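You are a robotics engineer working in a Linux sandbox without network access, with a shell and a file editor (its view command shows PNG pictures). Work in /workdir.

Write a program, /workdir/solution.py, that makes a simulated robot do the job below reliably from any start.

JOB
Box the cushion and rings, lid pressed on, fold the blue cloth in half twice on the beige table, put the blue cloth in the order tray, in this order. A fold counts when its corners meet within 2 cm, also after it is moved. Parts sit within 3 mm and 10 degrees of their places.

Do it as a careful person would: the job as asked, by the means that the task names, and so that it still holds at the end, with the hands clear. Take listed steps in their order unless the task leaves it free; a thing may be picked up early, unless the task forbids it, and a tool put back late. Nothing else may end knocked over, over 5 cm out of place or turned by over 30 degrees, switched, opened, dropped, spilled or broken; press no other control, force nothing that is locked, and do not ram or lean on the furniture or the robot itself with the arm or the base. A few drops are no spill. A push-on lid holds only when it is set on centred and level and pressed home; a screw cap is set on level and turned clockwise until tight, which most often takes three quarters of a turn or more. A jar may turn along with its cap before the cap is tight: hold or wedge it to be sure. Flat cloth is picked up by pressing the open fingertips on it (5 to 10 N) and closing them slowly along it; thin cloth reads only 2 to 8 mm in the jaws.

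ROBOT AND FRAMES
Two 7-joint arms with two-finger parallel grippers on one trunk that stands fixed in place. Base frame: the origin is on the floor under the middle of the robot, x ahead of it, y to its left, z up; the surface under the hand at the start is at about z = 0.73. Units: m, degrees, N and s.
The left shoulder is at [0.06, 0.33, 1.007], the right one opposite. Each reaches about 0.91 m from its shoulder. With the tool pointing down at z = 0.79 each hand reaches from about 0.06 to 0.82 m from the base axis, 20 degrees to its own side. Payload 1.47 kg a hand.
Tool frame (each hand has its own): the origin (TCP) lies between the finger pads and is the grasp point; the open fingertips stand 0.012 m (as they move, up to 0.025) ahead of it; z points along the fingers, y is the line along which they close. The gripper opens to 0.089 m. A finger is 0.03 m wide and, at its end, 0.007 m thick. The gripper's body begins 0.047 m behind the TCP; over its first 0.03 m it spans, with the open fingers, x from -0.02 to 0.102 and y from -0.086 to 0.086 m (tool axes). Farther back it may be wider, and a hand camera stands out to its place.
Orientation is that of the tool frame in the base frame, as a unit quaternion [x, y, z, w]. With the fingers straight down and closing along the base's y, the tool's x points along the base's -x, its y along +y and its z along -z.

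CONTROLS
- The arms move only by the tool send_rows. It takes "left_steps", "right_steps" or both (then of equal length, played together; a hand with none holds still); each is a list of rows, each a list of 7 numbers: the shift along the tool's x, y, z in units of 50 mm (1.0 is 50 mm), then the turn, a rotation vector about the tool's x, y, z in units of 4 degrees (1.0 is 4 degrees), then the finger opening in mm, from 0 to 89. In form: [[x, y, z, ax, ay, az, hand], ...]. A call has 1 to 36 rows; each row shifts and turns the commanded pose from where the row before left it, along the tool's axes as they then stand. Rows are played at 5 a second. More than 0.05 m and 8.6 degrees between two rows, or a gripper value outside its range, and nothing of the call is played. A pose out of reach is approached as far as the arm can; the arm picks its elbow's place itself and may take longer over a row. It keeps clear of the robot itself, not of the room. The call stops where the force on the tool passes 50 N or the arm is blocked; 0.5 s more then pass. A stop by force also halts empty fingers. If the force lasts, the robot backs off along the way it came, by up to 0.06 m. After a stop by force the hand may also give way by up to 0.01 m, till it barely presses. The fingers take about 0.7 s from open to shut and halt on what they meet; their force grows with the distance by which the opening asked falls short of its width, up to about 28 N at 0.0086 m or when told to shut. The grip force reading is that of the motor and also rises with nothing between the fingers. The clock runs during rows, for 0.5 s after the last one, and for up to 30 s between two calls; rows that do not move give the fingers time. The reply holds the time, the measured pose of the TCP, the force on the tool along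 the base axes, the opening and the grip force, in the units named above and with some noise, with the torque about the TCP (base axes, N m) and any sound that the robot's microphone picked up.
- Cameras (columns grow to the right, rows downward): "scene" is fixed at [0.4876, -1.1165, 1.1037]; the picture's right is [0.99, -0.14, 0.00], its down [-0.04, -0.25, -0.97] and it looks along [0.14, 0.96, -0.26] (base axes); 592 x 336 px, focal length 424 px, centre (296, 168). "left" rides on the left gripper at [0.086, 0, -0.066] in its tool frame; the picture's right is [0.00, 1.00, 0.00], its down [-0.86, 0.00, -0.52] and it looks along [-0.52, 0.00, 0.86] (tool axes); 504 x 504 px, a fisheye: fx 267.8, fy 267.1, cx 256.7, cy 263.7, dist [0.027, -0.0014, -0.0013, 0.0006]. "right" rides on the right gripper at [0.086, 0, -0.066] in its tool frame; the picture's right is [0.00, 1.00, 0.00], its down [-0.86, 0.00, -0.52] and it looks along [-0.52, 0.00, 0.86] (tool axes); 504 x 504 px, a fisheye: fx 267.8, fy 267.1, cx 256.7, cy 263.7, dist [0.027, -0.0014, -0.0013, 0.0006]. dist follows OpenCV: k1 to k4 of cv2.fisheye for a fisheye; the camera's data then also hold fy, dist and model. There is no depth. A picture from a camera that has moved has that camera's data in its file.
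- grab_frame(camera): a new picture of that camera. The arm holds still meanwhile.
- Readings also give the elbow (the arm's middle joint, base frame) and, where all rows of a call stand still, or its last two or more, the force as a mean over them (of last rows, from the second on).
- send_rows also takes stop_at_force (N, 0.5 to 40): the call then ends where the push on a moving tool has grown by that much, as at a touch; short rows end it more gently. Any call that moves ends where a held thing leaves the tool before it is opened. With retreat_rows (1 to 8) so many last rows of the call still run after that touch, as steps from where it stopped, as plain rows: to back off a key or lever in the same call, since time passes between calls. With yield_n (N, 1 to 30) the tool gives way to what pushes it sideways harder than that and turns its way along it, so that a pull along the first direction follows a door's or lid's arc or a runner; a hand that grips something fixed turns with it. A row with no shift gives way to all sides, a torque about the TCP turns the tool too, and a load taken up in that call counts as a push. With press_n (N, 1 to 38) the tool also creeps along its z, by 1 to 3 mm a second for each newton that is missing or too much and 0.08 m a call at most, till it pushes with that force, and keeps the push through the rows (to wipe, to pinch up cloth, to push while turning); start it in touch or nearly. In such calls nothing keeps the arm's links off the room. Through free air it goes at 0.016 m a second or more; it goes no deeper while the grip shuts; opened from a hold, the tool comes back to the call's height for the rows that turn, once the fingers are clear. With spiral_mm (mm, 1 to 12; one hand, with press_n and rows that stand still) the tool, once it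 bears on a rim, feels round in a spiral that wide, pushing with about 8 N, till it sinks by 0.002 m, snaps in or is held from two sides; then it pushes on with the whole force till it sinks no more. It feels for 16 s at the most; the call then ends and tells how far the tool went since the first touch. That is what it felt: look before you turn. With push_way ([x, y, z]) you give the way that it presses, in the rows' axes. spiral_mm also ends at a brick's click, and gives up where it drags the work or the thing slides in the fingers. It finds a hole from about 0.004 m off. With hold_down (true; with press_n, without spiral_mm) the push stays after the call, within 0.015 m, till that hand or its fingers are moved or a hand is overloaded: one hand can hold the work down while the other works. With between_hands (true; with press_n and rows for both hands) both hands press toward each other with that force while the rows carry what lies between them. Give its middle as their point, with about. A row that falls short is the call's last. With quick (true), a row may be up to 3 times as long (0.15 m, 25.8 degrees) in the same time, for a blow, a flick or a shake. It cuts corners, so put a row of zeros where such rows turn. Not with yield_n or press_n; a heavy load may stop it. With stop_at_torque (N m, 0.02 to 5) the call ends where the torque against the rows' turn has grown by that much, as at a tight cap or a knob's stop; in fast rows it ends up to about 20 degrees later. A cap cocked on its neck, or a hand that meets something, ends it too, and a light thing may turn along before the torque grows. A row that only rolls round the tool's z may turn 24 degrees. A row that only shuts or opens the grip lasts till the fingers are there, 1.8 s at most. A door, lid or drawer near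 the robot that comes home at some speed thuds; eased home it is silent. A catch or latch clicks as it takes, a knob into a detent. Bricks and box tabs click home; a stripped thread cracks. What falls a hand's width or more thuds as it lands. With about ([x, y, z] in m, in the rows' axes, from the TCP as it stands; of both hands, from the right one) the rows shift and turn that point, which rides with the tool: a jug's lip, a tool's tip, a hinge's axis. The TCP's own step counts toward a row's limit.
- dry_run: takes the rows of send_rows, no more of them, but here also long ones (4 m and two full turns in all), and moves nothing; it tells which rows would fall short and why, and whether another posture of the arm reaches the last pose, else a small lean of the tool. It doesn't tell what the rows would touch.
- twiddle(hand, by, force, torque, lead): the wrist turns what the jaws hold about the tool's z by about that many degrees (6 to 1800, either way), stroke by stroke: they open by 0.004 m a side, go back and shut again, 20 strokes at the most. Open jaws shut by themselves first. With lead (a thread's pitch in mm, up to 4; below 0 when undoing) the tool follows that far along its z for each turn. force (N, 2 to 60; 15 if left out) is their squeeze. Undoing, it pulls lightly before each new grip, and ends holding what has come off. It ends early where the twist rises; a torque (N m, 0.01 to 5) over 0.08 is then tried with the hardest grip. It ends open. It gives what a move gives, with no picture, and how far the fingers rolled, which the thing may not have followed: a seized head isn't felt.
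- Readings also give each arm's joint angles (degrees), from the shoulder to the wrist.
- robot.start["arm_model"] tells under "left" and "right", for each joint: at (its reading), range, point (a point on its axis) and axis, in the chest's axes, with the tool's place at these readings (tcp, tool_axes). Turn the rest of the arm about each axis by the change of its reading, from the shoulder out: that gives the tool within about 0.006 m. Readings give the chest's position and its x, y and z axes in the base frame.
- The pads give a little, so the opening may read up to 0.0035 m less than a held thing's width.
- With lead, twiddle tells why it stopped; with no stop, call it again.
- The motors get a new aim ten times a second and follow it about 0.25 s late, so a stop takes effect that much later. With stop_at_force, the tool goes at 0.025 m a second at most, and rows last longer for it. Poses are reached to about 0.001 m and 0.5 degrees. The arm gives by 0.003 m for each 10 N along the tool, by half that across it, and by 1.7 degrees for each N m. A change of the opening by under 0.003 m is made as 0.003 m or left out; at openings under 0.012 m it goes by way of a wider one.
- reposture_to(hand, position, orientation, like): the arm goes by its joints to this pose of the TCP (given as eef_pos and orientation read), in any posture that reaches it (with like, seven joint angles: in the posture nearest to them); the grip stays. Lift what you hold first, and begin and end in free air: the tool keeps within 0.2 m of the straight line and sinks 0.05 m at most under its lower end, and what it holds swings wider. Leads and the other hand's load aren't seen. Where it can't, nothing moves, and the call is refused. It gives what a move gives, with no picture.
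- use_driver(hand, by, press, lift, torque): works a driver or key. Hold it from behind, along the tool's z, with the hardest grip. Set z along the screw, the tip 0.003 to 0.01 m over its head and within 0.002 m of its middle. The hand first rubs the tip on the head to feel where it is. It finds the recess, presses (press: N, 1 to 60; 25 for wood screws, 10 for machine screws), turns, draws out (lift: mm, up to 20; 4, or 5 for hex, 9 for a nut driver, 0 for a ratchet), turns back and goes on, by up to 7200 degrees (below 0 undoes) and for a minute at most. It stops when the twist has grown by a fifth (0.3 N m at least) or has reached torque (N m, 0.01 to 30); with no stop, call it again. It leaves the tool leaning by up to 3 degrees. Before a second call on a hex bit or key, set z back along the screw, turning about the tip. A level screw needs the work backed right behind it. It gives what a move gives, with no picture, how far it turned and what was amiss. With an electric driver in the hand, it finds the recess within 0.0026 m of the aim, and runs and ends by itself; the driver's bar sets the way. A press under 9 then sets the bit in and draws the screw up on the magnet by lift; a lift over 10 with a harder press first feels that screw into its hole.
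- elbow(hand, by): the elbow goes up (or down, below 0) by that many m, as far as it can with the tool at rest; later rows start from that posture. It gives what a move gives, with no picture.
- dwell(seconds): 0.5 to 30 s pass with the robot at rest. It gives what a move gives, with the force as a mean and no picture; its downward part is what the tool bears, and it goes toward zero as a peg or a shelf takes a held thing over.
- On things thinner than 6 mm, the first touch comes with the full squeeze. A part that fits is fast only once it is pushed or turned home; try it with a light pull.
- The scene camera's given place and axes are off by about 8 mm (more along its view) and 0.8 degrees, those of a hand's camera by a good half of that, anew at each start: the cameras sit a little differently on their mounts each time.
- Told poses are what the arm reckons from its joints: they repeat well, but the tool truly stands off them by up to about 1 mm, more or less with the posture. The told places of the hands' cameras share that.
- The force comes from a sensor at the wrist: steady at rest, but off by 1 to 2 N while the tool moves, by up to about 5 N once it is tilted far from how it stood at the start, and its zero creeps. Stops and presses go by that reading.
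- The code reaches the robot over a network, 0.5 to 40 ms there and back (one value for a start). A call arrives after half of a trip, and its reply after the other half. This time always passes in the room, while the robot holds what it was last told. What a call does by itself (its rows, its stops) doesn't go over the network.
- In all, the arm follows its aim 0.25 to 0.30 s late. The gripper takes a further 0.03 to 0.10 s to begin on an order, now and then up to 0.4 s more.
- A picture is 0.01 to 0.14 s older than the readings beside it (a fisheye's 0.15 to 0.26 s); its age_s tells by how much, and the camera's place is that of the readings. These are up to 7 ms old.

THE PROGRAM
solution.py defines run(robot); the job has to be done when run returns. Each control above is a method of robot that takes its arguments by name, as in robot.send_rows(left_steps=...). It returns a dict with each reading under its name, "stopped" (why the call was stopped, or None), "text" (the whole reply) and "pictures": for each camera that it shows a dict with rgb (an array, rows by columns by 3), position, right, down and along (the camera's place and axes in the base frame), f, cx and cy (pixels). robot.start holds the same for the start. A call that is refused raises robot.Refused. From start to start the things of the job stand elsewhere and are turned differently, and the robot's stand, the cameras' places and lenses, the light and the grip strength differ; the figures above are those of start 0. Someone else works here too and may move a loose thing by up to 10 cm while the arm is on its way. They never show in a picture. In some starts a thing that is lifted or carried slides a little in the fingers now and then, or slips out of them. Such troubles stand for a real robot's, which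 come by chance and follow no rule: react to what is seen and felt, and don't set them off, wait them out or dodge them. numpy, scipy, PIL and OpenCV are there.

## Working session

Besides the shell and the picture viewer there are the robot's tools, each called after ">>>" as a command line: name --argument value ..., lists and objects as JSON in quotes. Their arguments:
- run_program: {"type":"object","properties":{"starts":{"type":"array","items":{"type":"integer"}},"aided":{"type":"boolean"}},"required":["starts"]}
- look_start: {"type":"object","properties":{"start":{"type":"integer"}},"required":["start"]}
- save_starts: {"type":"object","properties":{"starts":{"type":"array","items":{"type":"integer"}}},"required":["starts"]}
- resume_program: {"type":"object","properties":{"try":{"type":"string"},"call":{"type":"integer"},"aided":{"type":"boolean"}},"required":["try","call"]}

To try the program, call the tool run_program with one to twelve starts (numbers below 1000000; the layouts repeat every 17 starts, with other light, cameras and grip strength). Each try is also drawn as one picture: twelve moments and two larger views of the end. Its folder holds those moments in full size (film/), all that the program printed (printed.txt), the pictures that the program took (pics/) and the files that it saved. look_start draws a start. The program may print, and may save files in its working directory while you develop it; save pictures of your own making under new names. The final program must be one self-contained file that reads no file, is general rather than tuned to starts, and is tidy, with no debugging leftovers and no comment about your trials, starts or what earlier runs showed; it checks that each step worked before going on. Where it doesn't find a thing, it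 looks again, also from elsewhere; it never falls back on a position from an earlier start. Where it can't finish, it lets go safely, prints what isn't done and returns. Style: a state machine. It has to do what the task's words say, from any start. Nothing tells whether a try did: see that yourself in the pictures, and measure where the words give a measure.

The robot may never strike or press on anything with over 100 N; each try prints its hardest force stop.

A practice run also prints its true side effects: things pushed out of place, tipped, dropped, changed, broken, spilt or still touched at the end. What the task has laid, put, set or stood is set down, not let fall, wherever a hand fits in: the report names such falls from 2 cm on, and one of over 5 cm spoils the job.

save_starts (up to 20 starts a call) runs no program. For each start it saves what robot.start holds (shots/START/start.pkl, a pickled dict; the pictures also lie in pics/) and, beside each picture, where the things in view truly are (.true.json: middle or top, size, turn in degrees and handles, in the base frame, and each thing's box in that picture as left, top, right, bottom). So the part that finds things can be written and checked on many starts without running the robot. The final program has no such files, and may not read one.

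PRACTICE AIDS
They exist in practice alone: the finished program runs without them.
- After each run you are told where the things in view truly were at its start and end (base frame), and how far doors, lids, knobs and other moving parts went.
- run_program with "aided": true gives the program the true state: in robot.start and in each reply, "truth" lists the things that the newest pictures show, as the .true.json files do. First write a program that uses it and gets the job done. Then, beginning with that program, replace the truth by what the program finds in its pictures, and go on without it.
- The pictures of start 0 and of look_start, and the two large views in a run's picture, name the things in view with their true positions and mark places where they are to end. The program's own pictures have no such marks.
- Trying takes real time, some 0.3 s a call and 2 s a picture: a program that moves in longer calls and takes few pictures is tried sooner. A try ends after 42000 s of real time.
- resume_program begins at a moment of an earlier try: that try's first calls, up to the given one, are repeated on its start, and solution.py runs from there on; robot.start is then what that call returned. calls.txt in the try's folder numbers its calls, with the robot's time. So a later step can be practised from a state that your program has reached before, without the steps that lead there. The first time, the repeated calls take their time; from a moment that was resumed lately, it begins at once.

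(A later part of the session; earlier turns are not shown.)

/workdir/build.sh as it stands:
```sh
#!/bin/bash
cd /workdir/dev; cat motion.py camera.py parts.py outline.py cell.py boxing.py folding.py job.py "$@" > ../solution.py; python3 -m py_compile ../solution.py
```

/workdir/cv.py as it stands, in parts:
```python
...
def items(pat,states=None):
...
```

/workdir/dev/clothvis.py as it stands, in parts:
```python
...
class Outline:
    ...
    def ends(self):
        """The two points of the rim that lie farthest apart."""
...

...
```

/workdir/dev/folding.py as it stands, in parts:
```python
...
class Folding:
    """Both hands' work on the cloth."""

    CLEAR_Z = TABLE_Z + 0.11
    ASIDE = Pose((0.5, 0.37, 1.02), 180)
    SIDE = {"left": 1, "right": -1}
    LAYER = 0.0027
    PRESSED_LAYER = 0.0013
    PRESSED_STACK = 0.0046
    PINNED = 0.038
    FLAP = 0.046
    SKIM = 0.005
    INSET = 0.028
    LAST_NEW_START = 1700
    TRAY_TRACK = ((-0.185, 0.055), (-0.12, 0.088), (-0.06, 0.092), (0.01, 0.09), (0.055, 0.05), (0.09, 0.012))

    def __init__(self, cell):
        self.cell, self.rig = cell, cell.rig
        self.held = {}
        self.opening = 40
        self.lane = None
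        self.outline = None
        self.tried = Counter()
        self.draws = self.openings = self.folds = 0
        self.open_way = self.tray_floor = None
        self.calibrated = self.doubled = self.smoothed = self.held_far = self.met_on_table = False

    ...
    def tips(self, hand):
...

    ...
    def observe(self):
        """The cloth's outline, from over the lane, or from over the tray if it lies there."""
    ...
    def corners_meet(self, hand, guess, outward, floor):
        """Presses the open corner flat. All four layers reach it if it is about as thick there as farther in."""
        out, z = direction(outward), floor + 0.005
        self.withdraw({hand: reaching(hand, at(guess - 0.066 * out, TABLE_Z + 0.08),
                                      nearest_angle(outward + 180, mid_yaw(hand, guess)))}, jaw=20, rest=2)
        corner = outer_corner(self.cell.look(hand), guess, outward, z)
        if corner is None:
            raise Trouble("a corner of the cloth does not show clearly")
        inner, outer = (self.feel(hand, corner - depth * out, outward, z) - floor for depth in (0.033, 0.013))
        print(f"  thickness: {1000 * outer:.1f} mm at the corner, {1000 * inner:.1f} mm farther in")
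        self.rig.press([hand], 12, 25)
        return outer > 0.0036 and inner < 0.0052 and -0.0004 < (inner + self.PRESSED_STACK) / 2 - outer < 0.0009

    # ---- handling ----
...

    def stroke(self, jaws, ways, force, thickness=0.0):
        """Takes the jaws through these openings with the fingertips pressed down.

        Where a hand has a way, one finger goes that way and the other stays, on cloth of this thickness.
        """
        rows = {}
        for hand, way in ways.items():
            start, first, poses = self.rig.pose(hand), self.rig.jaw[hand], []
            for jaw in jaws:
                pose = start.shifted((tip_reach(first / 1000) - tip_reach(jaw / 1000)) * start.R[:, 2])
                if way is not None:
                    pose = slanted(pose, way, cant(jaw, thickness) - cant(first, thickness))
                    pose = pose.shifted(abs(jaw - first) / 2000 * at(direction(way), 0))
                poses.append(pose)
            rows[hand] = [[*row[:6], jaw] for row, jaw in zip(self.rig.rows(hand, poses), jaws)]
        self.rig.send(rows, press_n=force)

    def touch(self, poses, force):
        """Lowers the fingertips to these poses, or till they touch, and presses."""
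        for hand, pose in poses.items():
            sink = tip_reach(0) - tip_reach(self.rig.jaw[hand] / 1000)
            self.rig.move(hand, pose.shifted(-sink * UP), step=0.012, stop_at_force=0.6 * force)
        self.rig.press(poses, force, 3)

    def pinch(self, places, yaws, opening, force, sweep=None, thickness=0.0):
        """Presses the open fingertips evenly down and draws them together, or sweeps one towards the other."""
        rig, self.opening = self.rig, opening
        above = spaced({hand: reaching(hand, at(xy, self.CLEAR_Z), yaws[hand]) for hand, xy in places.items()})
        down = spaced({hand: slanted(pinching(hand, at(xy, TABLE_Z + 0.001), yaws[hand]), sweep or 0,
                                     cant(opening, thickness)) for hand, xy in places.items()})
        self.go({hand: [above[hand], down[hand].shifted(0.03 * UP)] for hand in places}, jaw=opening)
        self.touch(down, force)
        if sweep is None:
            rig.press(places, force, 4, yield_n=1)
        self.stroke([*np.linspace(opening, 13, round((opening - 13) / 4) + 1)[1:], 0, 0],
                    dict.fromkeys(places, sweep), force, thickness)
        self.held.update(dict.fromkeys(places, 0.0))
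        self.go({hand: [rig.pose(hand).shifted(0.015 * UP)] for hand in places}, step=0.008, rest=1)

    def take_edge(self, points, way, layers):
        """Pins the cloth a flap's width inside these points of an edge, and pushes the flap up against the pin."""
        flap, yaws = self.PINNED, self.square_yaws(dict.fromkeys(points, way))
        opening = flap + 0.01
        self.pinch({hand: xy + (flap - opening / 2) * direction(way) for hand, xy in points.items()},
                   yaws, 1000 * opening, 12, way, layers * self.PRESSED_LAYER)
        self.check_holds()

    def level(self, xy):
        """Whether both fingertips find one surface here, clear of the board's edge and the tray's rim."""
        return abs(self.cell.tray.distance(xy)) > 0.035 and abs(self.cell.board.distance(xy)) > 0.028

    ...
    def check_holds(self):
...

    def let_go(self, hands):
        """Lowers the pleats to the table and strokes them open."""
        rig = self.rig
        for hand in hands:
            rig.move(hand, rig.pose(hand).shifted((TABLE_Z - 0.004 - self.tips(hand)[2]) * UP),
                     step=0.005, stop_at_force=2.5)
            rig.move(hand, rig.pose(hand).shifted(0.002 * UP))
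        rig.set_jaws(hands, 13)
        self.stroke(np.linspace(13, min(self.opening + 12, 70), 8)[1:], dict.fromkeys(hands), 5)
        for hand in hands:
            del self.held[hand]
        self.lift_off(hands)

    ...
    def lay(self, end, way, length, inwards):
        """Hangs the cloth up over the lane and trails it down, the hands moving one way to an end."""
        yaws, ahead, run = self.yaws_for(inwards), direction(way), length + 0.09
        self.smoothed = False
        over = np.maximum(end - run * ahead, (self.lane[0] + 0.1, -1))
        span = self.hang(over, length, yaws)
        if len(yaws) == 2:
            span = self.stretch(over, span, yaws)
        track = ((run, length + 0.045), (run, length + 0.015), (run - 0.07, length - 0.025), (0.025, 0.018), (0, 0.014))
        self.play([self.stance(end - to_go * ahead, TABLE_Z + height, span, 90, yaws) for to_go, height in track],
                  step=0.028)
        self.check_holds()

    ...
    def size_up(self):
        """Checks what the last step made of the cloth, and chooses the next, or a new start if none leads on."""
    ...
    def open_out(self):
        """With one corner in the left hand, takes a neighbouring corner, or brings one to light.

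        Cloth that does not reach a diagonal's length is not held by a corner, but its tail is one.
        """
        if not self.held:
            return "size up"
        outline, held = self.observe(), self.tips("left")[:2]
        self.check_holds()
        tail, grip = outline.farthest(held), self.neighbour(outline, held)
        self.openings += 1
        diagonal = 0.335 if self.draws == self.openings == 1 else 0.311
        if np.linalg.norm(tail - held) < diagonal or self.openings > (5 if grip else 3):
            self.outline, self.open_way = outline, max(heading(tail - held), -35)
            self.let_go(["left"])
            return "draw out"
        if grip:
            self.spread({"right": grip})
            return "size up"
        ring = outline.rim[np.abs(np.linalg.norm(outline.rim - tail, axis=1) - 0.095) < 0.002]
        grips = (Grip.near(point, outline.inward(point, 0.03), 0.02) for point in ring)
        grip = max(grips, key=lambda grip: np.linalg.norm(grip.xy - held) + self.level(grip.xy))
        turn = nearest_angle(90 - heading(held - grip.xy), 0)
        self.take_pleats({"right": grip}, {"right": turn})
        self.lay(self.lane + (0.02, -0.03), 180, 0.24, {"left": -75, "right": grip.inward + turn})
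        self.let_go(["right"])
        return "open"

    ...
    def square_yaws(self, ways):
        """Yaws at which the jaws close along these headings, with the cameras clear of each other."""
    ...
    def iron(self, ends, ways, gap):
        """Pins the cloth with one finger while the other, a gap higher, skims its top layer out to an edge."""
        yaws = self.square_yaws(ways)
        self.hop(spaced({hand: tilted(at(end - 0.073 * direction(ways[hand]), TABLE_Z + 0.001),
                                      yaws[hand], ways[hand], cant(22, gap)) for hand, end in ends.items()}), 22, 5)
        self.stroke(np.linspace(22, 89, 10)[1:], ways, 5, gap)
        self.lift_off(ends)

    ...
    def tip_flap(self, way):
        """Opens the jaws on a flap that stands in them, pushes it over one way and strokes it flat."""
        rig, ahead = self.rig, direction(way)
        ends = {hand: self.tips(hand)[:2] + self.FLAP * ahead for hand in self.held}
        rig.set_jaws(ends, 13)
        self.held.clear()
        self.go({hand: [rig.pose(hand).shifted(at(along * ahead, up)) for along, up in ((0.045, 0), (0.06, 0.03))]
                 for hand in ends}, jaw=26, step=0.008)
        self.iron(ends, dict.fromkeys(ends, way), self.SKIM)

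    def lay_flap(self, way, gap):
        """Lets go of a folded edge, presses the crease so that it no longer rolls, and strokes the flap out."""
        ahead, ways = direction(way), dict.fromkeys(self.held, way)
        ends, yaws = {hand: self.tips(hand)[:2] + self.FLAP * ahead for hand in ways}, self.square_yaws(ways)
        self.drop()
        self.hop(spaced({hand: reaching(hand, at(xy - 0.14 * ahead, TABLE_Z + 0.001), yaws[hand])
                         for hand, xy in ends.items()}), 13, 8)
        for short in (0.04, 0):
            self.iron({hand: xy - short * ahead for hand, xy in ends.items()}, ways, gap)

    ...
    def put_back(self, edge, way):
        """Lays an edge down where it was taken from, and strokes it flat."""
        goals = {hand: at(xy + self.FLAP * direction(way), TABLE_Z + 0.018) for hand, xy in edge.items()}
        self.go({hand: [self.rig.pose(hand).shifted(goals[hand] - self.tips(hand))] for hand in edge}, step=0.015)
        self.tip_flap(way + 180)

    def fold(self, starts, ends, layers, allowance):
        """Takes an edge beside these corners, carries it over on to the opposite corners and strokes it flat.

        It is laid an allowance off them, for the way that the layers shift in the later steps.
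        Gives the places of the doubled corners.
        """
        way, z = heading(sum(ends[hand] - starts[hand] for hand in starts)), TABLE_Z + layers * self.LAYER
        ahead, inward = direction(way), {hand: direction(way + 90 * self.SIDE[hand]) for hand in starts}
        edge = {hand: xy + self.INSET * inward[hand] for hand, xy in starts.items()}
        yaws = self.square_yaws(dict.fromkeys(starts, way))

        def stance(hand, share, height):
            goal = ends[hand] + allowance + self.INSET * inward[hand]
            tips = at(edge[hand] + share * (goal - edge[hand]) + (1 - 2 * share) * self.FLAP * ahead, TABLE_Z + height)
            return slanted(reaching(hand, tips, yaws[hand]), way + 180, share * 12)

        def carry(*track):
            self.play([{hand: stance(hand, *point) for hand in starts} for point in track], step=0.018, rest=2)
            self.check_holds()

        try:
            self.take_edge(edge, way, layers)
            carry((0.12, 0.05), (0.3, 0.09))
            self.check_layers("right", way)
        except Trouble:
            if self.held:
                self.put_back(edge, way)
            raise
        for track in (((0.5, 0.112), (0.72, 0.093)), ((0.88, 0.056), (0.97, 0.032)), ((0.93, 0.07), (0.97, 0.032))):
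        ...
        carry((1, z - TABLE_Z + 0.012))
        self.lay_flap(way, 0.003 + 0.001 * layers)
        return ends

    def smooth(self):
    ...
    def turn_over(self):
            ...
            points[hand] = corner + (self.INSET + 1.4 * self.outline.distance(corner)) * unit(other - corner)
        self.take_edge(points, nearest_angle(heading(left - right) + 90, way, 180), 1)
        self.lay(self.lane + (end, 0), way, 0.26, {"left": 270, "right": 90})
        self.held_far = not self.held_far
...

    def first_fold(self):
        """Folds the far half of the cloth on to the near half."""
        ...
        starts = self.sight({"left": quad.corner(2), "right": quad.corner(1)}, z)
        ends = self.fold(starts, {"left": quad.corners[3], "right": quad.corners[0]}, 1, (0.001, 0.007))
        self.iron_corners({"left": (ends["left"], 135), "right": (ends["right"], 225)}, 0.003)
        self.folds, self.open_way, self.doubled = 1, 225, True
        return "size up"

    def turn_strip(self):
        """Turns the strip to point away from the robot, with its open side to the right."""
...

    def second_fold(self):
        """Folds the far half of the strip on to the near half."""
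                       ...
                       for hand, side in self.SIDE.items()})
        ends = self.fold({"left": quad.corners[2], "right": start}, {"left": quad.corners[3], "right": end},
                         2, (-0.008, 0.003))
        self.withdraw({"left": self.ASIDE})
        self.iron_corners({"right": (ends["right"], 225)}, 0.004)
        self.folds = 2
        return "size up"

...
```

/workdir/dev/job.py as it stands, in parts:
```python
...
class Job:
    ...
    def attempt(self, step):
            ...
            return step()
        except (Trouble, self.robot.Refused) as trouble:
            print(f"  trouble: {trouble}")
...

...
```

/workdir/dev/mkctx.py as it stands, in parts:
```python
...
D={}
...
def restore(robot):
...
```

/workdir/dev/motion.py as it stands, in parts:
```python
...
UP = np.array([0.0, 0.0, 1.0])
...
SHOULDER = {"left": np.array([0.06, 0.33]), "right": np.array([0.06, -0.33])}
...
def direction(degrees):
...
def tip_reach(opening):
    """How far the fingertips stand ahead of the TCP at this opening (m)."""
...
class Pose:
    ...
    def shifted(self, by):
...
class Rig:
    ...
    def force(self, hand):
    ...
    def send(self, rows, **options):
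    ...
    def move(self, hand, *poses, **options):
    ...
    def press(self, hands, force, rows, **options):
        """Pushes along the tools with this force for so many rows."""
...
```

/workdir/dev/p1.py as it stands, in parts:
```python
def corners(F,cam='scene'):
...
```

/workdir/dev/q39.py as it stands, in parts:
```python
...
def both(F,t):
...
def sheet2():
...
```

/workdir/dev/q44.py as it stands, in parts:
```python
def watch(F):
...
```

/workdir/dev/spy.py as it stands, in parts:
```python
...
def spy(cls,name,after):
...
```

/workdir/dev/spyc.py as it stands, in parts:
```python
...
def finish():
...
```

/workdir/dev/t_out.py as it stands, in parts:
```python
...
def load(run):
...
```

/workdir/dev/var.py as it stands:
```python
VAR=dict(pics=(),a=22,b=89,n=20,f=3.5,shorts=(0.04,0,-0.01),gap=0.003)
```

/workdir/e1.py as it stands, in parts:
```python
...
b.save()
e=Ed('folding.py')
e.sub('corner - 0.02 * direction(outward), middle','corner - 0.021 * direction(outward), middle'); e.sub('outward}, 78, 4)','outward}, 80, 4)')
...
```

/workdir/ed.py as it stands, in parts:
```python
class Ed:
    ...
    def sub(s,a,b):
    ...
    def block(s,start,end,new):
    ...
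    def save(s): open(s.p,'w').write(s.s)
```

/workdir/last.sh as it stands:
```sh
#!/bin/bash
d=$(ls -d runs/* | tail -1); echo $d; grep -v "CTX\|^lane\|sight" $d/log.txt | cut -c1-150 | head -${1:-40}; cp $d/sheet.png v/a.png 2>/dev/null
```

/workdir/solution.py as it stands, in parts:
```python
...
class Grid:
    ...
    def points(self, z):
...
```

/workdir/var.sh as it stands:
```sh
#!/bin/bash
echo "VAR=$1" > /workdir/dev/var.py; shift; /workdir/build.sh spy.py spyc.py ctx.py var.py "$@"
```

```bash
cd /workdir; python3 - <<'E'
import pickle
P=pickle.load(open('runs/139_start148/spya.pkl','rb'))+pickle.load(open('runs/139_start148/spy.pkl','rb'))[:3]
last=None
for t,c,p,T,R in P:
    x=[(i['name'],[round(v,3) for v in i.get('centre',i.get('top',[0]))][:2]) for i in T if ('tray' in i['name'] or 'grey' in i['name']) and 'centre' in i]
    if x!=last and len(x)>1: print(t,x); last=x
E
cat > e.py <<'E'
from ed import Ed
e=Ed('folding.py')
e.sub('''    PINNED = 0.038
    FLAP = 0.046
''','')
e.sub('''        self.opening = 40
''','''        self.opening, self.flap = 40, 0.04
''')
e.sub('''        self.rig.press([hand], 12, 25)
        return outer > 0.0036 and inner < 0.0052 and -0.0004 < (inner + self.PRESSED_STACK) / 2 - outer < 0.0009
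''','''        return outer > 0.0037 and inner < 0.00515 and -0.0004 < inner - outer < 0.00095
''')
e.sub('''    PRESSED_STACK = 0.0046
''','')
e.sub('def stroke(self, jaws, ways, force, thickness=0.0):','def stroke(self, jaws, ways, thickness=0.0, **options):')
e.sub('self.rig.send(rows, press_n=force)','self.rig.send(rows, **options)')
e.sub('dict.fromkeys(places, sweep), force, thickness)','dict.fromkeys(places, sweep), thickness, press_n=force)')
e.sub('dict.fromkeys(hands), 5)','dict.fromkeys(hands), press_n=5)')
e.block('    def touch(','    def pinch(','''    def touch(self, poses, force):
        """Lowers the fingertips to these poses, or till they touch, and presses; the sensors' zeros creep."""
        for hand, pose in poses.items():
            sink, zero = tip_reach(0) - tip_reach(self.rig.jaw[hand] / 1000), self.rig.force(hand)[2]
            self.rig.move(hand, pose.shifted(-sink * UP), step=0.012, stop_at_force=max(2.4, 0.6 * force))
            self.rig.press([hand], force + np.clip(zero, -2, 2), 3)

''')
e.block('    def take_edge(','    def level(','''    def take_edge(self, points, way, layers, flap):
        """Pins the cloth inside these points of an edge, and pushes a flap this wide up against the pin."""
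        self.flap, opening = flap, flap + 0.002
        self.pinch({hand: xy + (opening / 2 - 0.01) * direction(way) for hand, xy in points.items()},
                   self.square_yaws(dict.fromkeys(points, way)), 1000 * opening, 12, way, layers * self.PRESSED_LAYER)
        self.check_holds()

''')
e.sub('''        self.smoothed = False
        over =''','''        self.smoothed = False
        run -= max(0, np.linalg.norm(end - run * ahead - SHOULDER["left"]) - 0.82)
        over =''')
e.sub('''        diagonal = 0.335 if self.draws == self.openings == 1 else 0.311
''','''        diagonal = 0.335 if self.draws == self.openings == 1 else 0.297 if self.doubled else 0.311
''')
e.sub('''for hand, end in ends.items()}), 22, 5)
        self.stroke(np.linspace(22, 89, 10)[1:], ways, 5, gap)''','''for hand, end in ends.items()}), 22, 4)
        self.stroke(np.interp(range(1, 19), [0, 8, 18], [22, 62, 89]), ways, gap)''')
e.sub('''        ends = {hand: self.tips(hand)[:2] + self.FLAP * ahead for hand in self.held}''','''        ends = {hand: self.tips(hand)[:2] + self.flap * ahead for hand in self.held}''')
e.sub('self.tips(hand)[:2] + self.FLAP * ahead for hand in ways}','self.tips(hand)[:2] + self.flap * ahead for hand in ways}')
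e.sub('for short in (0.04, 0):','for short in (self.flap - 0.006, 0):')
e.sub('xy + self.FLAP * direction(way)','xy + self.flap * direction(way)')
e.sub('def fold(self, starts, ends, layers, allowance):','def fold(self, starts, ends, layers, flap, allowance):')
e.sub('''        Gives the places of the doubled corners.
''','')
e.sub('(1 - 2 * share) * self.FLAP * ahead','(1 - 2 * share) * flap * ahead')
e.sub('self.take_edge(edge, way, layers)','self.take_edge(edge, way, layers, flap)')
e.sub('''        self.lay_flap(way, 0.003 + 0.001 * layers)
        return ends
''','''        self.lay_flap(way, 0.003 + 0.001 * layers)
''')
e.sub('way, 180), 1)\n','way, 180), 1, 0.046)\n')
e.block('        ends = self.fold(starts,','        self.folds, self.open_way, self.doubled','''        self.fold(starts, {"left": quad.corners[3], "right": quad.corners[0]}, 1, 0.035, (0.001, 0.005))
''')
e.block('        ends = self.fold({"left": quad.corners[2]','        self.folds = 2','''        self.fold({"left": quad.corners[2], "right": start}, {"left": quad.corners[3], "right": end},
                  2, 0.034 + 0.006 * self.tried["second fold"], (-0.01, -0.001))
''')
e.save()
E
python3 e.py; grep -n "FLAP\|take_edge\|\.stroke\|'fold'\|iron" dev/spyc.py dev/full.py | cut -c1-200; grep -n "    def force" -A4 dev/motion.py
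cat > dev/q46.py <<'E'
def run(robot):
    job=restore(robot); F=job.folding; rig=F.rig
    try:
        dr,ir,hop=F.drop,F.iron,F.hop
        F.drop=lambda:(both(F,'land'),dr(),both(F,'drop')); lf=F.lay_flap; F.lay_flap=lambda *a:(lf(*a),both(F,'iron'))
        F.outline=F.observe(); F.first_fold(); print(F.size_up())
        if VAR.get('two'): F.turn_strip(); print(F.size_up()); F.second_fold(); print(F.size_up())
    except Trouble as e: print('TROUBLE',e)
    finally: sheet2(); finish()
E
python3 dev/mkctx.py 127_start92; ./var.sh "dict(two=1)" qlib.py q39.py q46.py; python3 -m pyflakes solution.py | grep -i undefined
```

```text
6.8 [('grey work board', [0.362, -0.336]), ('order tray', [0.418, 0.262])]
9.3 [('order tray', [0.418, 0.262]), ('grey work board', [0.362, -0.336])]
12.3 [('grey work board', [0.362, -0.336]), ('order tray', [0.418, 0.262])]
44.1 [('order tray', [0.418, 0.262]), ('grey work board', [0.362, -0.336])]
47.6 [('grey work board', [0.362, -0.336]), ('order tray', [0.418, 0.262])]
213.4 [('order tray', [0.418, 0.262]), ('grey work board', [0.362, -0.336])]
dev/spyc.py:42:    if st!='first_fold' and (tag in('ironed','let_go') or st=='deliver'): m+=f" XY {mm(max(np.linalg.norm((a-b)[:2]) for a in C for b in C))} 3D {mm(max(np.linalg.norm(a-b) for a in C f
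dev/spyc.py:69:_iron=Folding.iron
dev/spyc.py:70:def iron(self,*a,**k):
dev/spyc.py:71:    _iron(self,*a,**k); rec(self.rig,'ironed')
dev/spyc.py:72:Folding.iron=iron
139:    def force(self, hand):
140-        return np.array(self.reading.get(hand + "_mean force", self.reading[hand + "_contact_force"]))
141-
142-    @property
143-    def stopped(self):
1
python3.13: No module named pyflakes
```

>>> resume_program --try "127_start92" --call 514 --aided true

```text
start 92: the program ran to its end; ended at 1076 s after 165 calls; force stops 0; side effects: none; picture: runs/146_start92/film.png
truly, at the start (base frame, m): ring box middle [0.479, -0.032, 0.738], turned 5.0 degrees; ring cushion middle [0.529, -0.284, 0.747], turned -161.0 degrees; copper ring middle [0.385, -0.2, 0.75], turned -110.0 degrees; copper ring middle [0.526, -0.119, 0.741], turned -130.0 degrees; copper ring middle [0.311, -0.214, 0.75], turned 80.0 degrees; ring box lid middle [0.51, -0.215, 0.751], turned 177.0 degrees; blue cloth middle [0.482, 0.215, 0.746], its own corners [[0.531, 0.117, 0.731], [0.491, 0.215, 0.731], [0.406, 0.355, 0.731], [0.553, 0.213, 0.731]], 26% lying open; beige table top [0.646, 0.152, 0.73], turned 90.0 degrees; order tray top [0.44, 0.492, 0.734], turned -105.0 degrees; grey work board middle [0.38, -0.213, 0.737], turned -84.0 degrees; order tray middle [0.44, 0.492, 0.744], turned -105.0 degrees
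truly, at the end (base frame, m): ring box middle [0.692, -0.252, 0.738], turned -2.0 degrees; ring box lid middle [0.692, -0.252, 0.762], turned 178.0 degrees; blue cloth middle [0.41, 0.085, 0.735], its own corners [[0.327, 0.013, 0.734], [0.34, 0.009, 0.751], [0.335, 0.013, 0.735], [0.325, 0.032, 0.738]], 27% lying open; beige table top [0.646, 0.152, 0.73], turned 90.0 degrees; order tray top [0.44, 0.492, 0.734], turned -105.0 degrees; order tray middle [0.44, 0.492, 0.744], turned -105.0 degrees; grey work board middle [0.38, -0.214, 0.737], turned -84.0 degrees
```

```bash
cd /workdir; ./last.sh; grep "find_lane lane \[ " runs/{09,1[0-3]}*/log.txt | cut -c6-80
```

```text
runs/146_start92
 874.3 observe top1 cover 1.06 true [300, 310, 308, 309] quad [310, 313, 303, 306] flaw 10
left mount [0.8 1.4 1.6] [-0.17 -0.11 -0.08]
 902.3 pinch l 2.5mm 13N r 2.5mm 28N
 910.8   first_ land     34,10,15 37,-9,22 slid -1,-1 3,0
 914.7   first_ dropped  17,7,9 23,-2,4 slid -3,-1 4,0
 937.1   first_ ironed   8,9,5 23,0,6 slid -3,-1 0,1
 951.6   first_ ironed   2,8,2 18,3,4 slid -20,-3 -1,-3
 959.8 observe top2 cover 0.55 true [19, 310, 8, 305] quad [157, 317, 153, 315] flaw 7
turn strip
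 975.8 send {'stopped in row 2 (left hand)': 'the held thing left the tool; the commanded pose is now the measured one'} stopped in row 2 (left hand):
       slide 03:-3,18,4 12:-8,2,2 -> 03:-3,18,5 12:-7,2,1
 984.9 observe top3 cover 0.55 true [19, 306, 7, 302] quad [312, 156, 314, 159] flaw 5
second fold
1015.8   second pinched  -2,19,4 277,-4,25 286,-3,0 slid -1,4
1015.8 pinch l 10.0mm 25N r 4.0mm 3N
1026.4   second land     -2,20,5 24,1,38 39,0,15 slid -3,4
1030.7   second dropped  -3,19,4 3,1,8 24,-1,21 slid -3,4
1052.9   second ironed   -2,19,5 7,0,2 13,-4,19 slid -6,9 XY 27 3D 31
1067.3   second ironed   -2,19,4 8,0,1 13,-4,17 slid -9,9 XY 27 3D 30
1075.6 observe top4 cover 0.28 true [20, 22, 17, 22] quad [162, 159, 153, 163] flaw 7
check fold
END 425
097_start63/log.txt: 430.3 find_lane lane [ 0.33  -0.066] tray [0.421 0.269
099_start80/log.txt: 259.7 find_lane lane [ 0.33  -0.077] tray [0.413 0.264
121_start97/log.txt: 211.3 find_lane lane [ 0.33  -0.071] tray [0.426 0.267
129_start114/log.txt: 194.5 find_lane lane [ 0.33  -0.081] tray [0.413 0.25
137_start131/log.txt:  53.9 find_lane lane [ 0.33  -0.073] tray [0.417 0.26
139_start148/log.txt: 210.4 find_lane lane [ 0.33  -0.083] tray [0.424 0.26
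```

View /workdir/v/a.png

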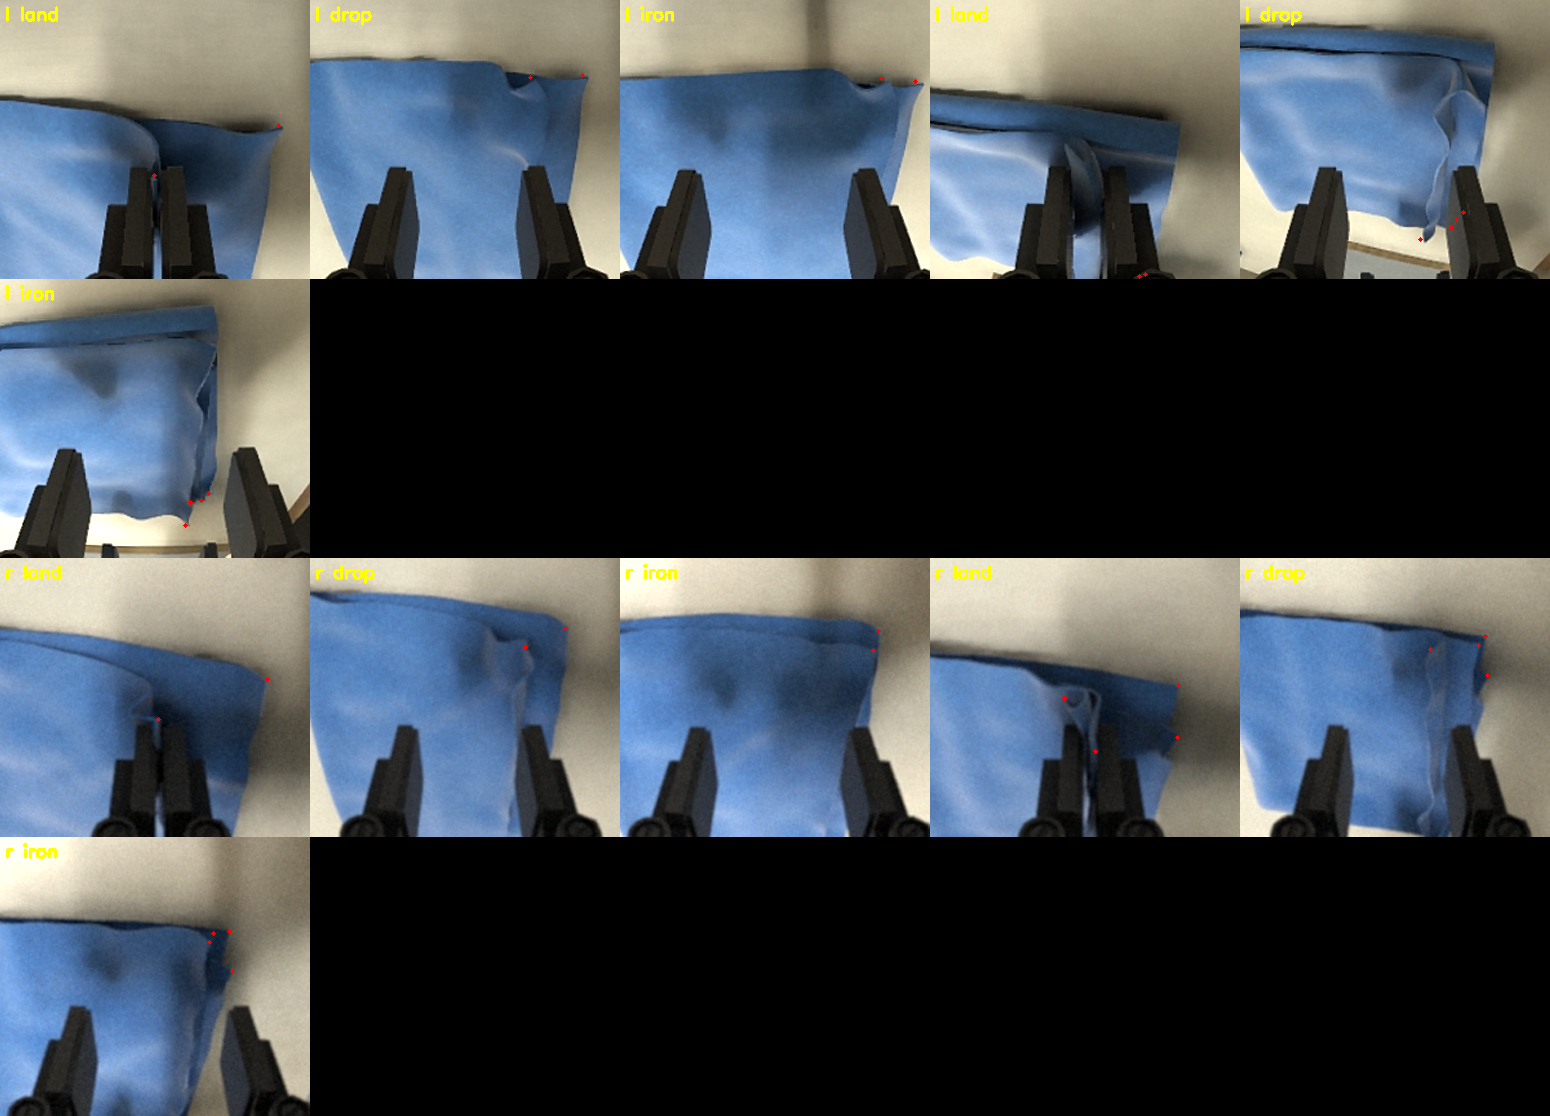

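```bash
cd /workdir; cat > dev/q47.py <<'E'
def run(robot):
    job=restore(robot); F=job.folding; rig=F.rig
    try:
        dr,ir,hop=F.drop,F.iron,F.hop
        F.drop=lambda:(both(F,'land'),dr(),both(F,'drop')); lf=F.lay_flap
        def lay(*a):
            show,o=watch(F); st=F.stroke; n=[0]
            def stroke(jaws,*b,**k):
                n[0]+=1
                for part in (np.split(jaws,6) if n[0]==2 else [jaws]): st(part,*b,**k)
            F.stroke=stroke; lf(*a)
        F.lay_flap=lay
        F.outline=F.observe(); F.first_fold()
    except Trouble as e: print('TROUBLE',e)
    finally: sheet2(); finish()
E
./var.sh "dict(pics=('stroke',))" qlib.py q39.py q44.py q47.py
```

```text
(no output)
```

>>> resume_program --try "127_start92" --call 514 --aided true

```text
start 92: the program ran to its end; ended at 957 s after 105 calls; force stops 0; side effects: none; picture: runs/147_start92/film.png
truly, at the start (base frame, m): ring box middle [0.479, -0.032, 0.738], turned 5.0 degrees; ring cushion middle [0.529, -0.284, 0.747], turned -161.0 degrees; copper ring middle [0.385, -0.2, 0.75], turned -110.0 degrees; copper ring middle [0.526, -0.119, 0.741], turned -130.0 degrees; copper ring middle [0.311, -0.214, 0.75], turned 80.0 degrees; ring box lid middle [0.51, -0.215, 0.751], turned 177.0 degrees; blue cloth middle [0.482, 0.215, 0.746], its own corners [[0.531, 0.117, 0.731], [0.491, 0.215, 0.731], [0.406, 0.355, 0.731], [0.553, 0.213, 0.731]], 26% lying open; beige table top [0.646, 0.152, 0.73], turned 90.0 degrees; order tray top [0.44, 0.492, 0.734], turned -105.0 degrees; grey work board middle [0.38, -0.213, 0.737], turned -84.0 degrees; order tray middle [0.44, 0.492, 0.744], turned -105.0 degrees
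truly, at the end (base frame, m): ring box middle [0.692, -0.252, 0.738], turned -2.0 degrees; ring box lid middle [0.692, -0.252, 0.762], turned 178.0 degrees; blue cloth middle [0.465, 0.156, 0.733], its own corners [[0.394, 0.313, 0.735], [0.383, 0.003, 0.739], [0.379, 0.012, 0.742], [0.415, 0.317, 0.741]], 51% lying open; beige table top [0.646, 0.152, 0.73], turned 90.0 degrees; order tray middle [0.44, 0.492, 0.744], turned -105.0 degrees; grey work board middle [0.38, -0.214, 0.737], turned -84.0 degrees; black work board middle [0.686, -0.143, 0.516], turned -90.0 degrees
```

```bash
cd /workdir; ./last.sh
```

```text
runs/147_start92
 874.3 observe top1 cover 1.06 true [300, 310, 308, 309] quad [310, 313, 303, 306] flaw 10
left mount [0.8 1.6 0.9] [-0.14 -0.06 -0.05]
 901.8 pinch l 2.5mm 12N r 2.7mm 3N
 910.6   first_ land     35,10,12 35,-5,23 slid 0,0 5,2
 914.1   first_ dropped  -2,9,4 20,2,6 slid -2,0 5,1
drop   Rb0,-1 t-37,-2 Lb-2,0 t-17,7 => -2,9,4 20,2,6
touch  Rb1,0 t2,0 Lb0,0 t1,0  | w13 F7.7 M-0.02 z1.9,1.9 | w13 F7.5 M0.07 z1.9,1.9
touch  Rb-1,1 t-2,1 Lb0,0 t0,0  | w22 F3.8 M0.08 z6.0,2.2 | w22 F1.2 M-0.06 z2.6,6.5
stroke Rb-3,0 t-4,1 Lb0,1 t0,1  | w89 F3.2 M0.20 z5.3,2.1 | w89 F1.6 M-0.17 z2.1,6.1
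lift_o Rb0,1 t0,0 Lb1,0 t0,1 => -3,9,3 20,3,6
 937.4   first_ ironed   -3,9,3 20,3,6 slid -1,1 2,3
touch  Rb0,0 t0,0 Lb-1,0 t0,0  | w22 F3.6 M0.02 z6.1,2.3 | w22 F1.0 M-0.06 z2.3,6.1
stroke Rb2,-1 t3,-1 Lb2,0 t2,0  | w37 F2.3 M0.03 z6.4,2.5 | w37 F1.1 M-0.11 z2.4,6.2
stroke Rb0,0 t-1,1 Lb-1,0 t-1,0  | w52 F3.6 M0.03 z6.4,2.5 | w52 F1.0 M-0.08 z2.4,6.0
stroke Rb-3,1 t-4,1 Lb-1,0 t-1,-1  | w60 F4.1 M0.06 z5.5,2.2 | w65 F0.6 M-0.08 z2.6,6.4
stroke Rb0,-2 t0,-3 Lb-1,0 t-3,2  | w74 F4.0 M0.17 z6.1,2.5 | w73 F0.8 M-0.06 z2.4,6.2
stroke Rb-1,-1 t0,0 Lb2,1 t3,0  | w79 F4.2 M0.21 z5.5,2.4 | w81 F0.9 M-0.10 z2.4,6.3
stroke Rb1,0 t0,0 Lb-1,-1 t0,0  | w87 F4.2 M0.21 z5.3,2.3 | w89 F0.5 M-0.09 z2.3,5.5
lift_o Rb0,1 t0,0 Lb0,0 t0,0 => -4,9,3 21,4,6
 956.9   first_ ironed   -4,9,3 21,4,6 slid -2,1 1,1
END 215
```

View /workdir/v/a.png

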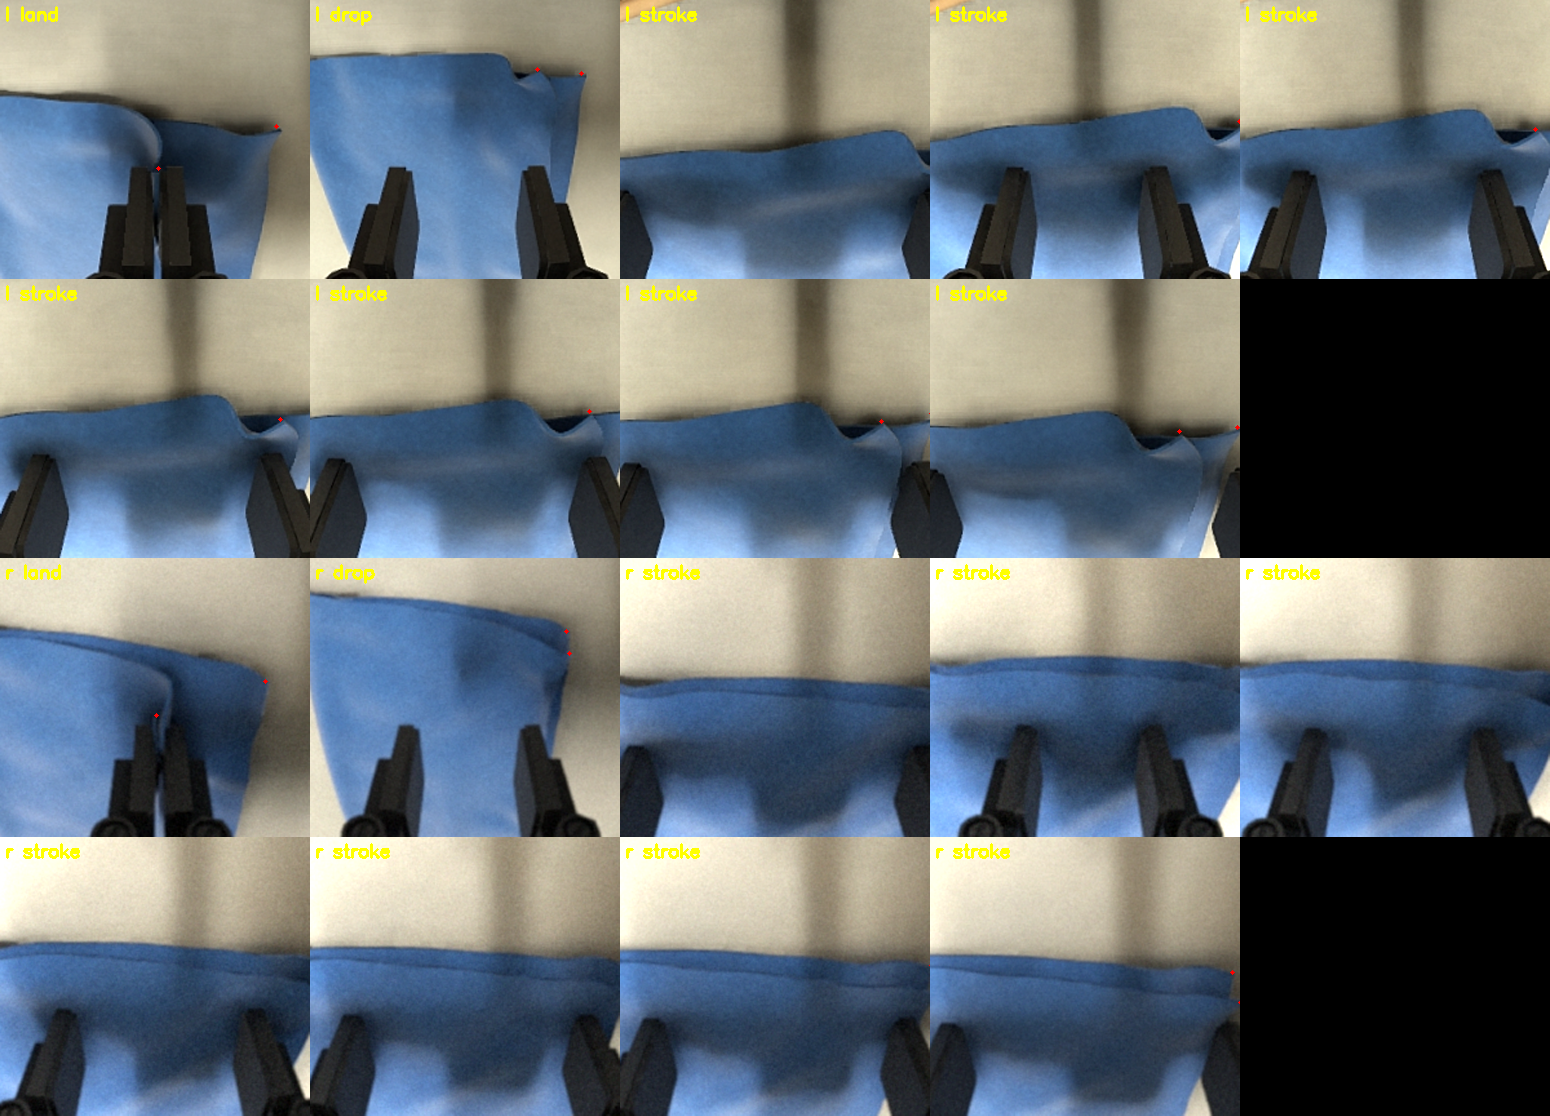

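```bash
cd /workdir; cat > e.py <<'E'
from ed import Ed
e=Ed('folding.py')
e.block('    def touch(','    def pinch(','''    def touch(self, poses, force):
        """Lowers the fingertips to these poses, or till they touch, and presses; the sensors' zeros creep."""
        zeros = {hand: np.clip(self.rig.force(hand)[2], -2, 2) for hand in poses}
        for hand, pose in poses.items():
            sink = tip_reach(0) - tip_reach(self.rig.jaw[hand] / 1000)
            self.rig.move(hand, pose.shifted(-sink * UP), step=0.012, stop_at_force=0.6 * force)
        for hand, zero in zeros.items():
            self.rig.press([hand], force + zero, 3)

''')
e.sub('1, 0.035, (0.001, 0.005))','1, 0.035, (-0.005, 0.002))')
e.sub('(-0.01, -0.001))','(-0.011, -0.001))')
e.save()
e=Ed('job.py')
e.sub('''        except (Trouble, self.robot.Refused) as trouble:''','''        except (Trouble, self.robot.Refused, ValueError, IndexError) as trouble:''')
e.save()
E
python3 e.py; cat >> dev/full.py <<'E'
_st=Folding.stroke
def _stroke(self,jaws,ways,*a,**k):
    f0=[self.rig.force(h)[2] for h in ways]; _st(self,jaws,ways,*a,**k)
    if not k: print('       PIN',*[f"{h[0]} {x:.1f}>{self.rig.force(h)[2]:.1f}" for h,x in zip(ways,f0)])
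Folding.stroke=_stroke
E
./build.sh spy.py spyc.py full.py; python3 - <<'E'
import json,numpy as np
print(json.dumps(4+np.clip(np.array([0,0,.3])[2],-2,2)))
E
```

```text
4.3
```

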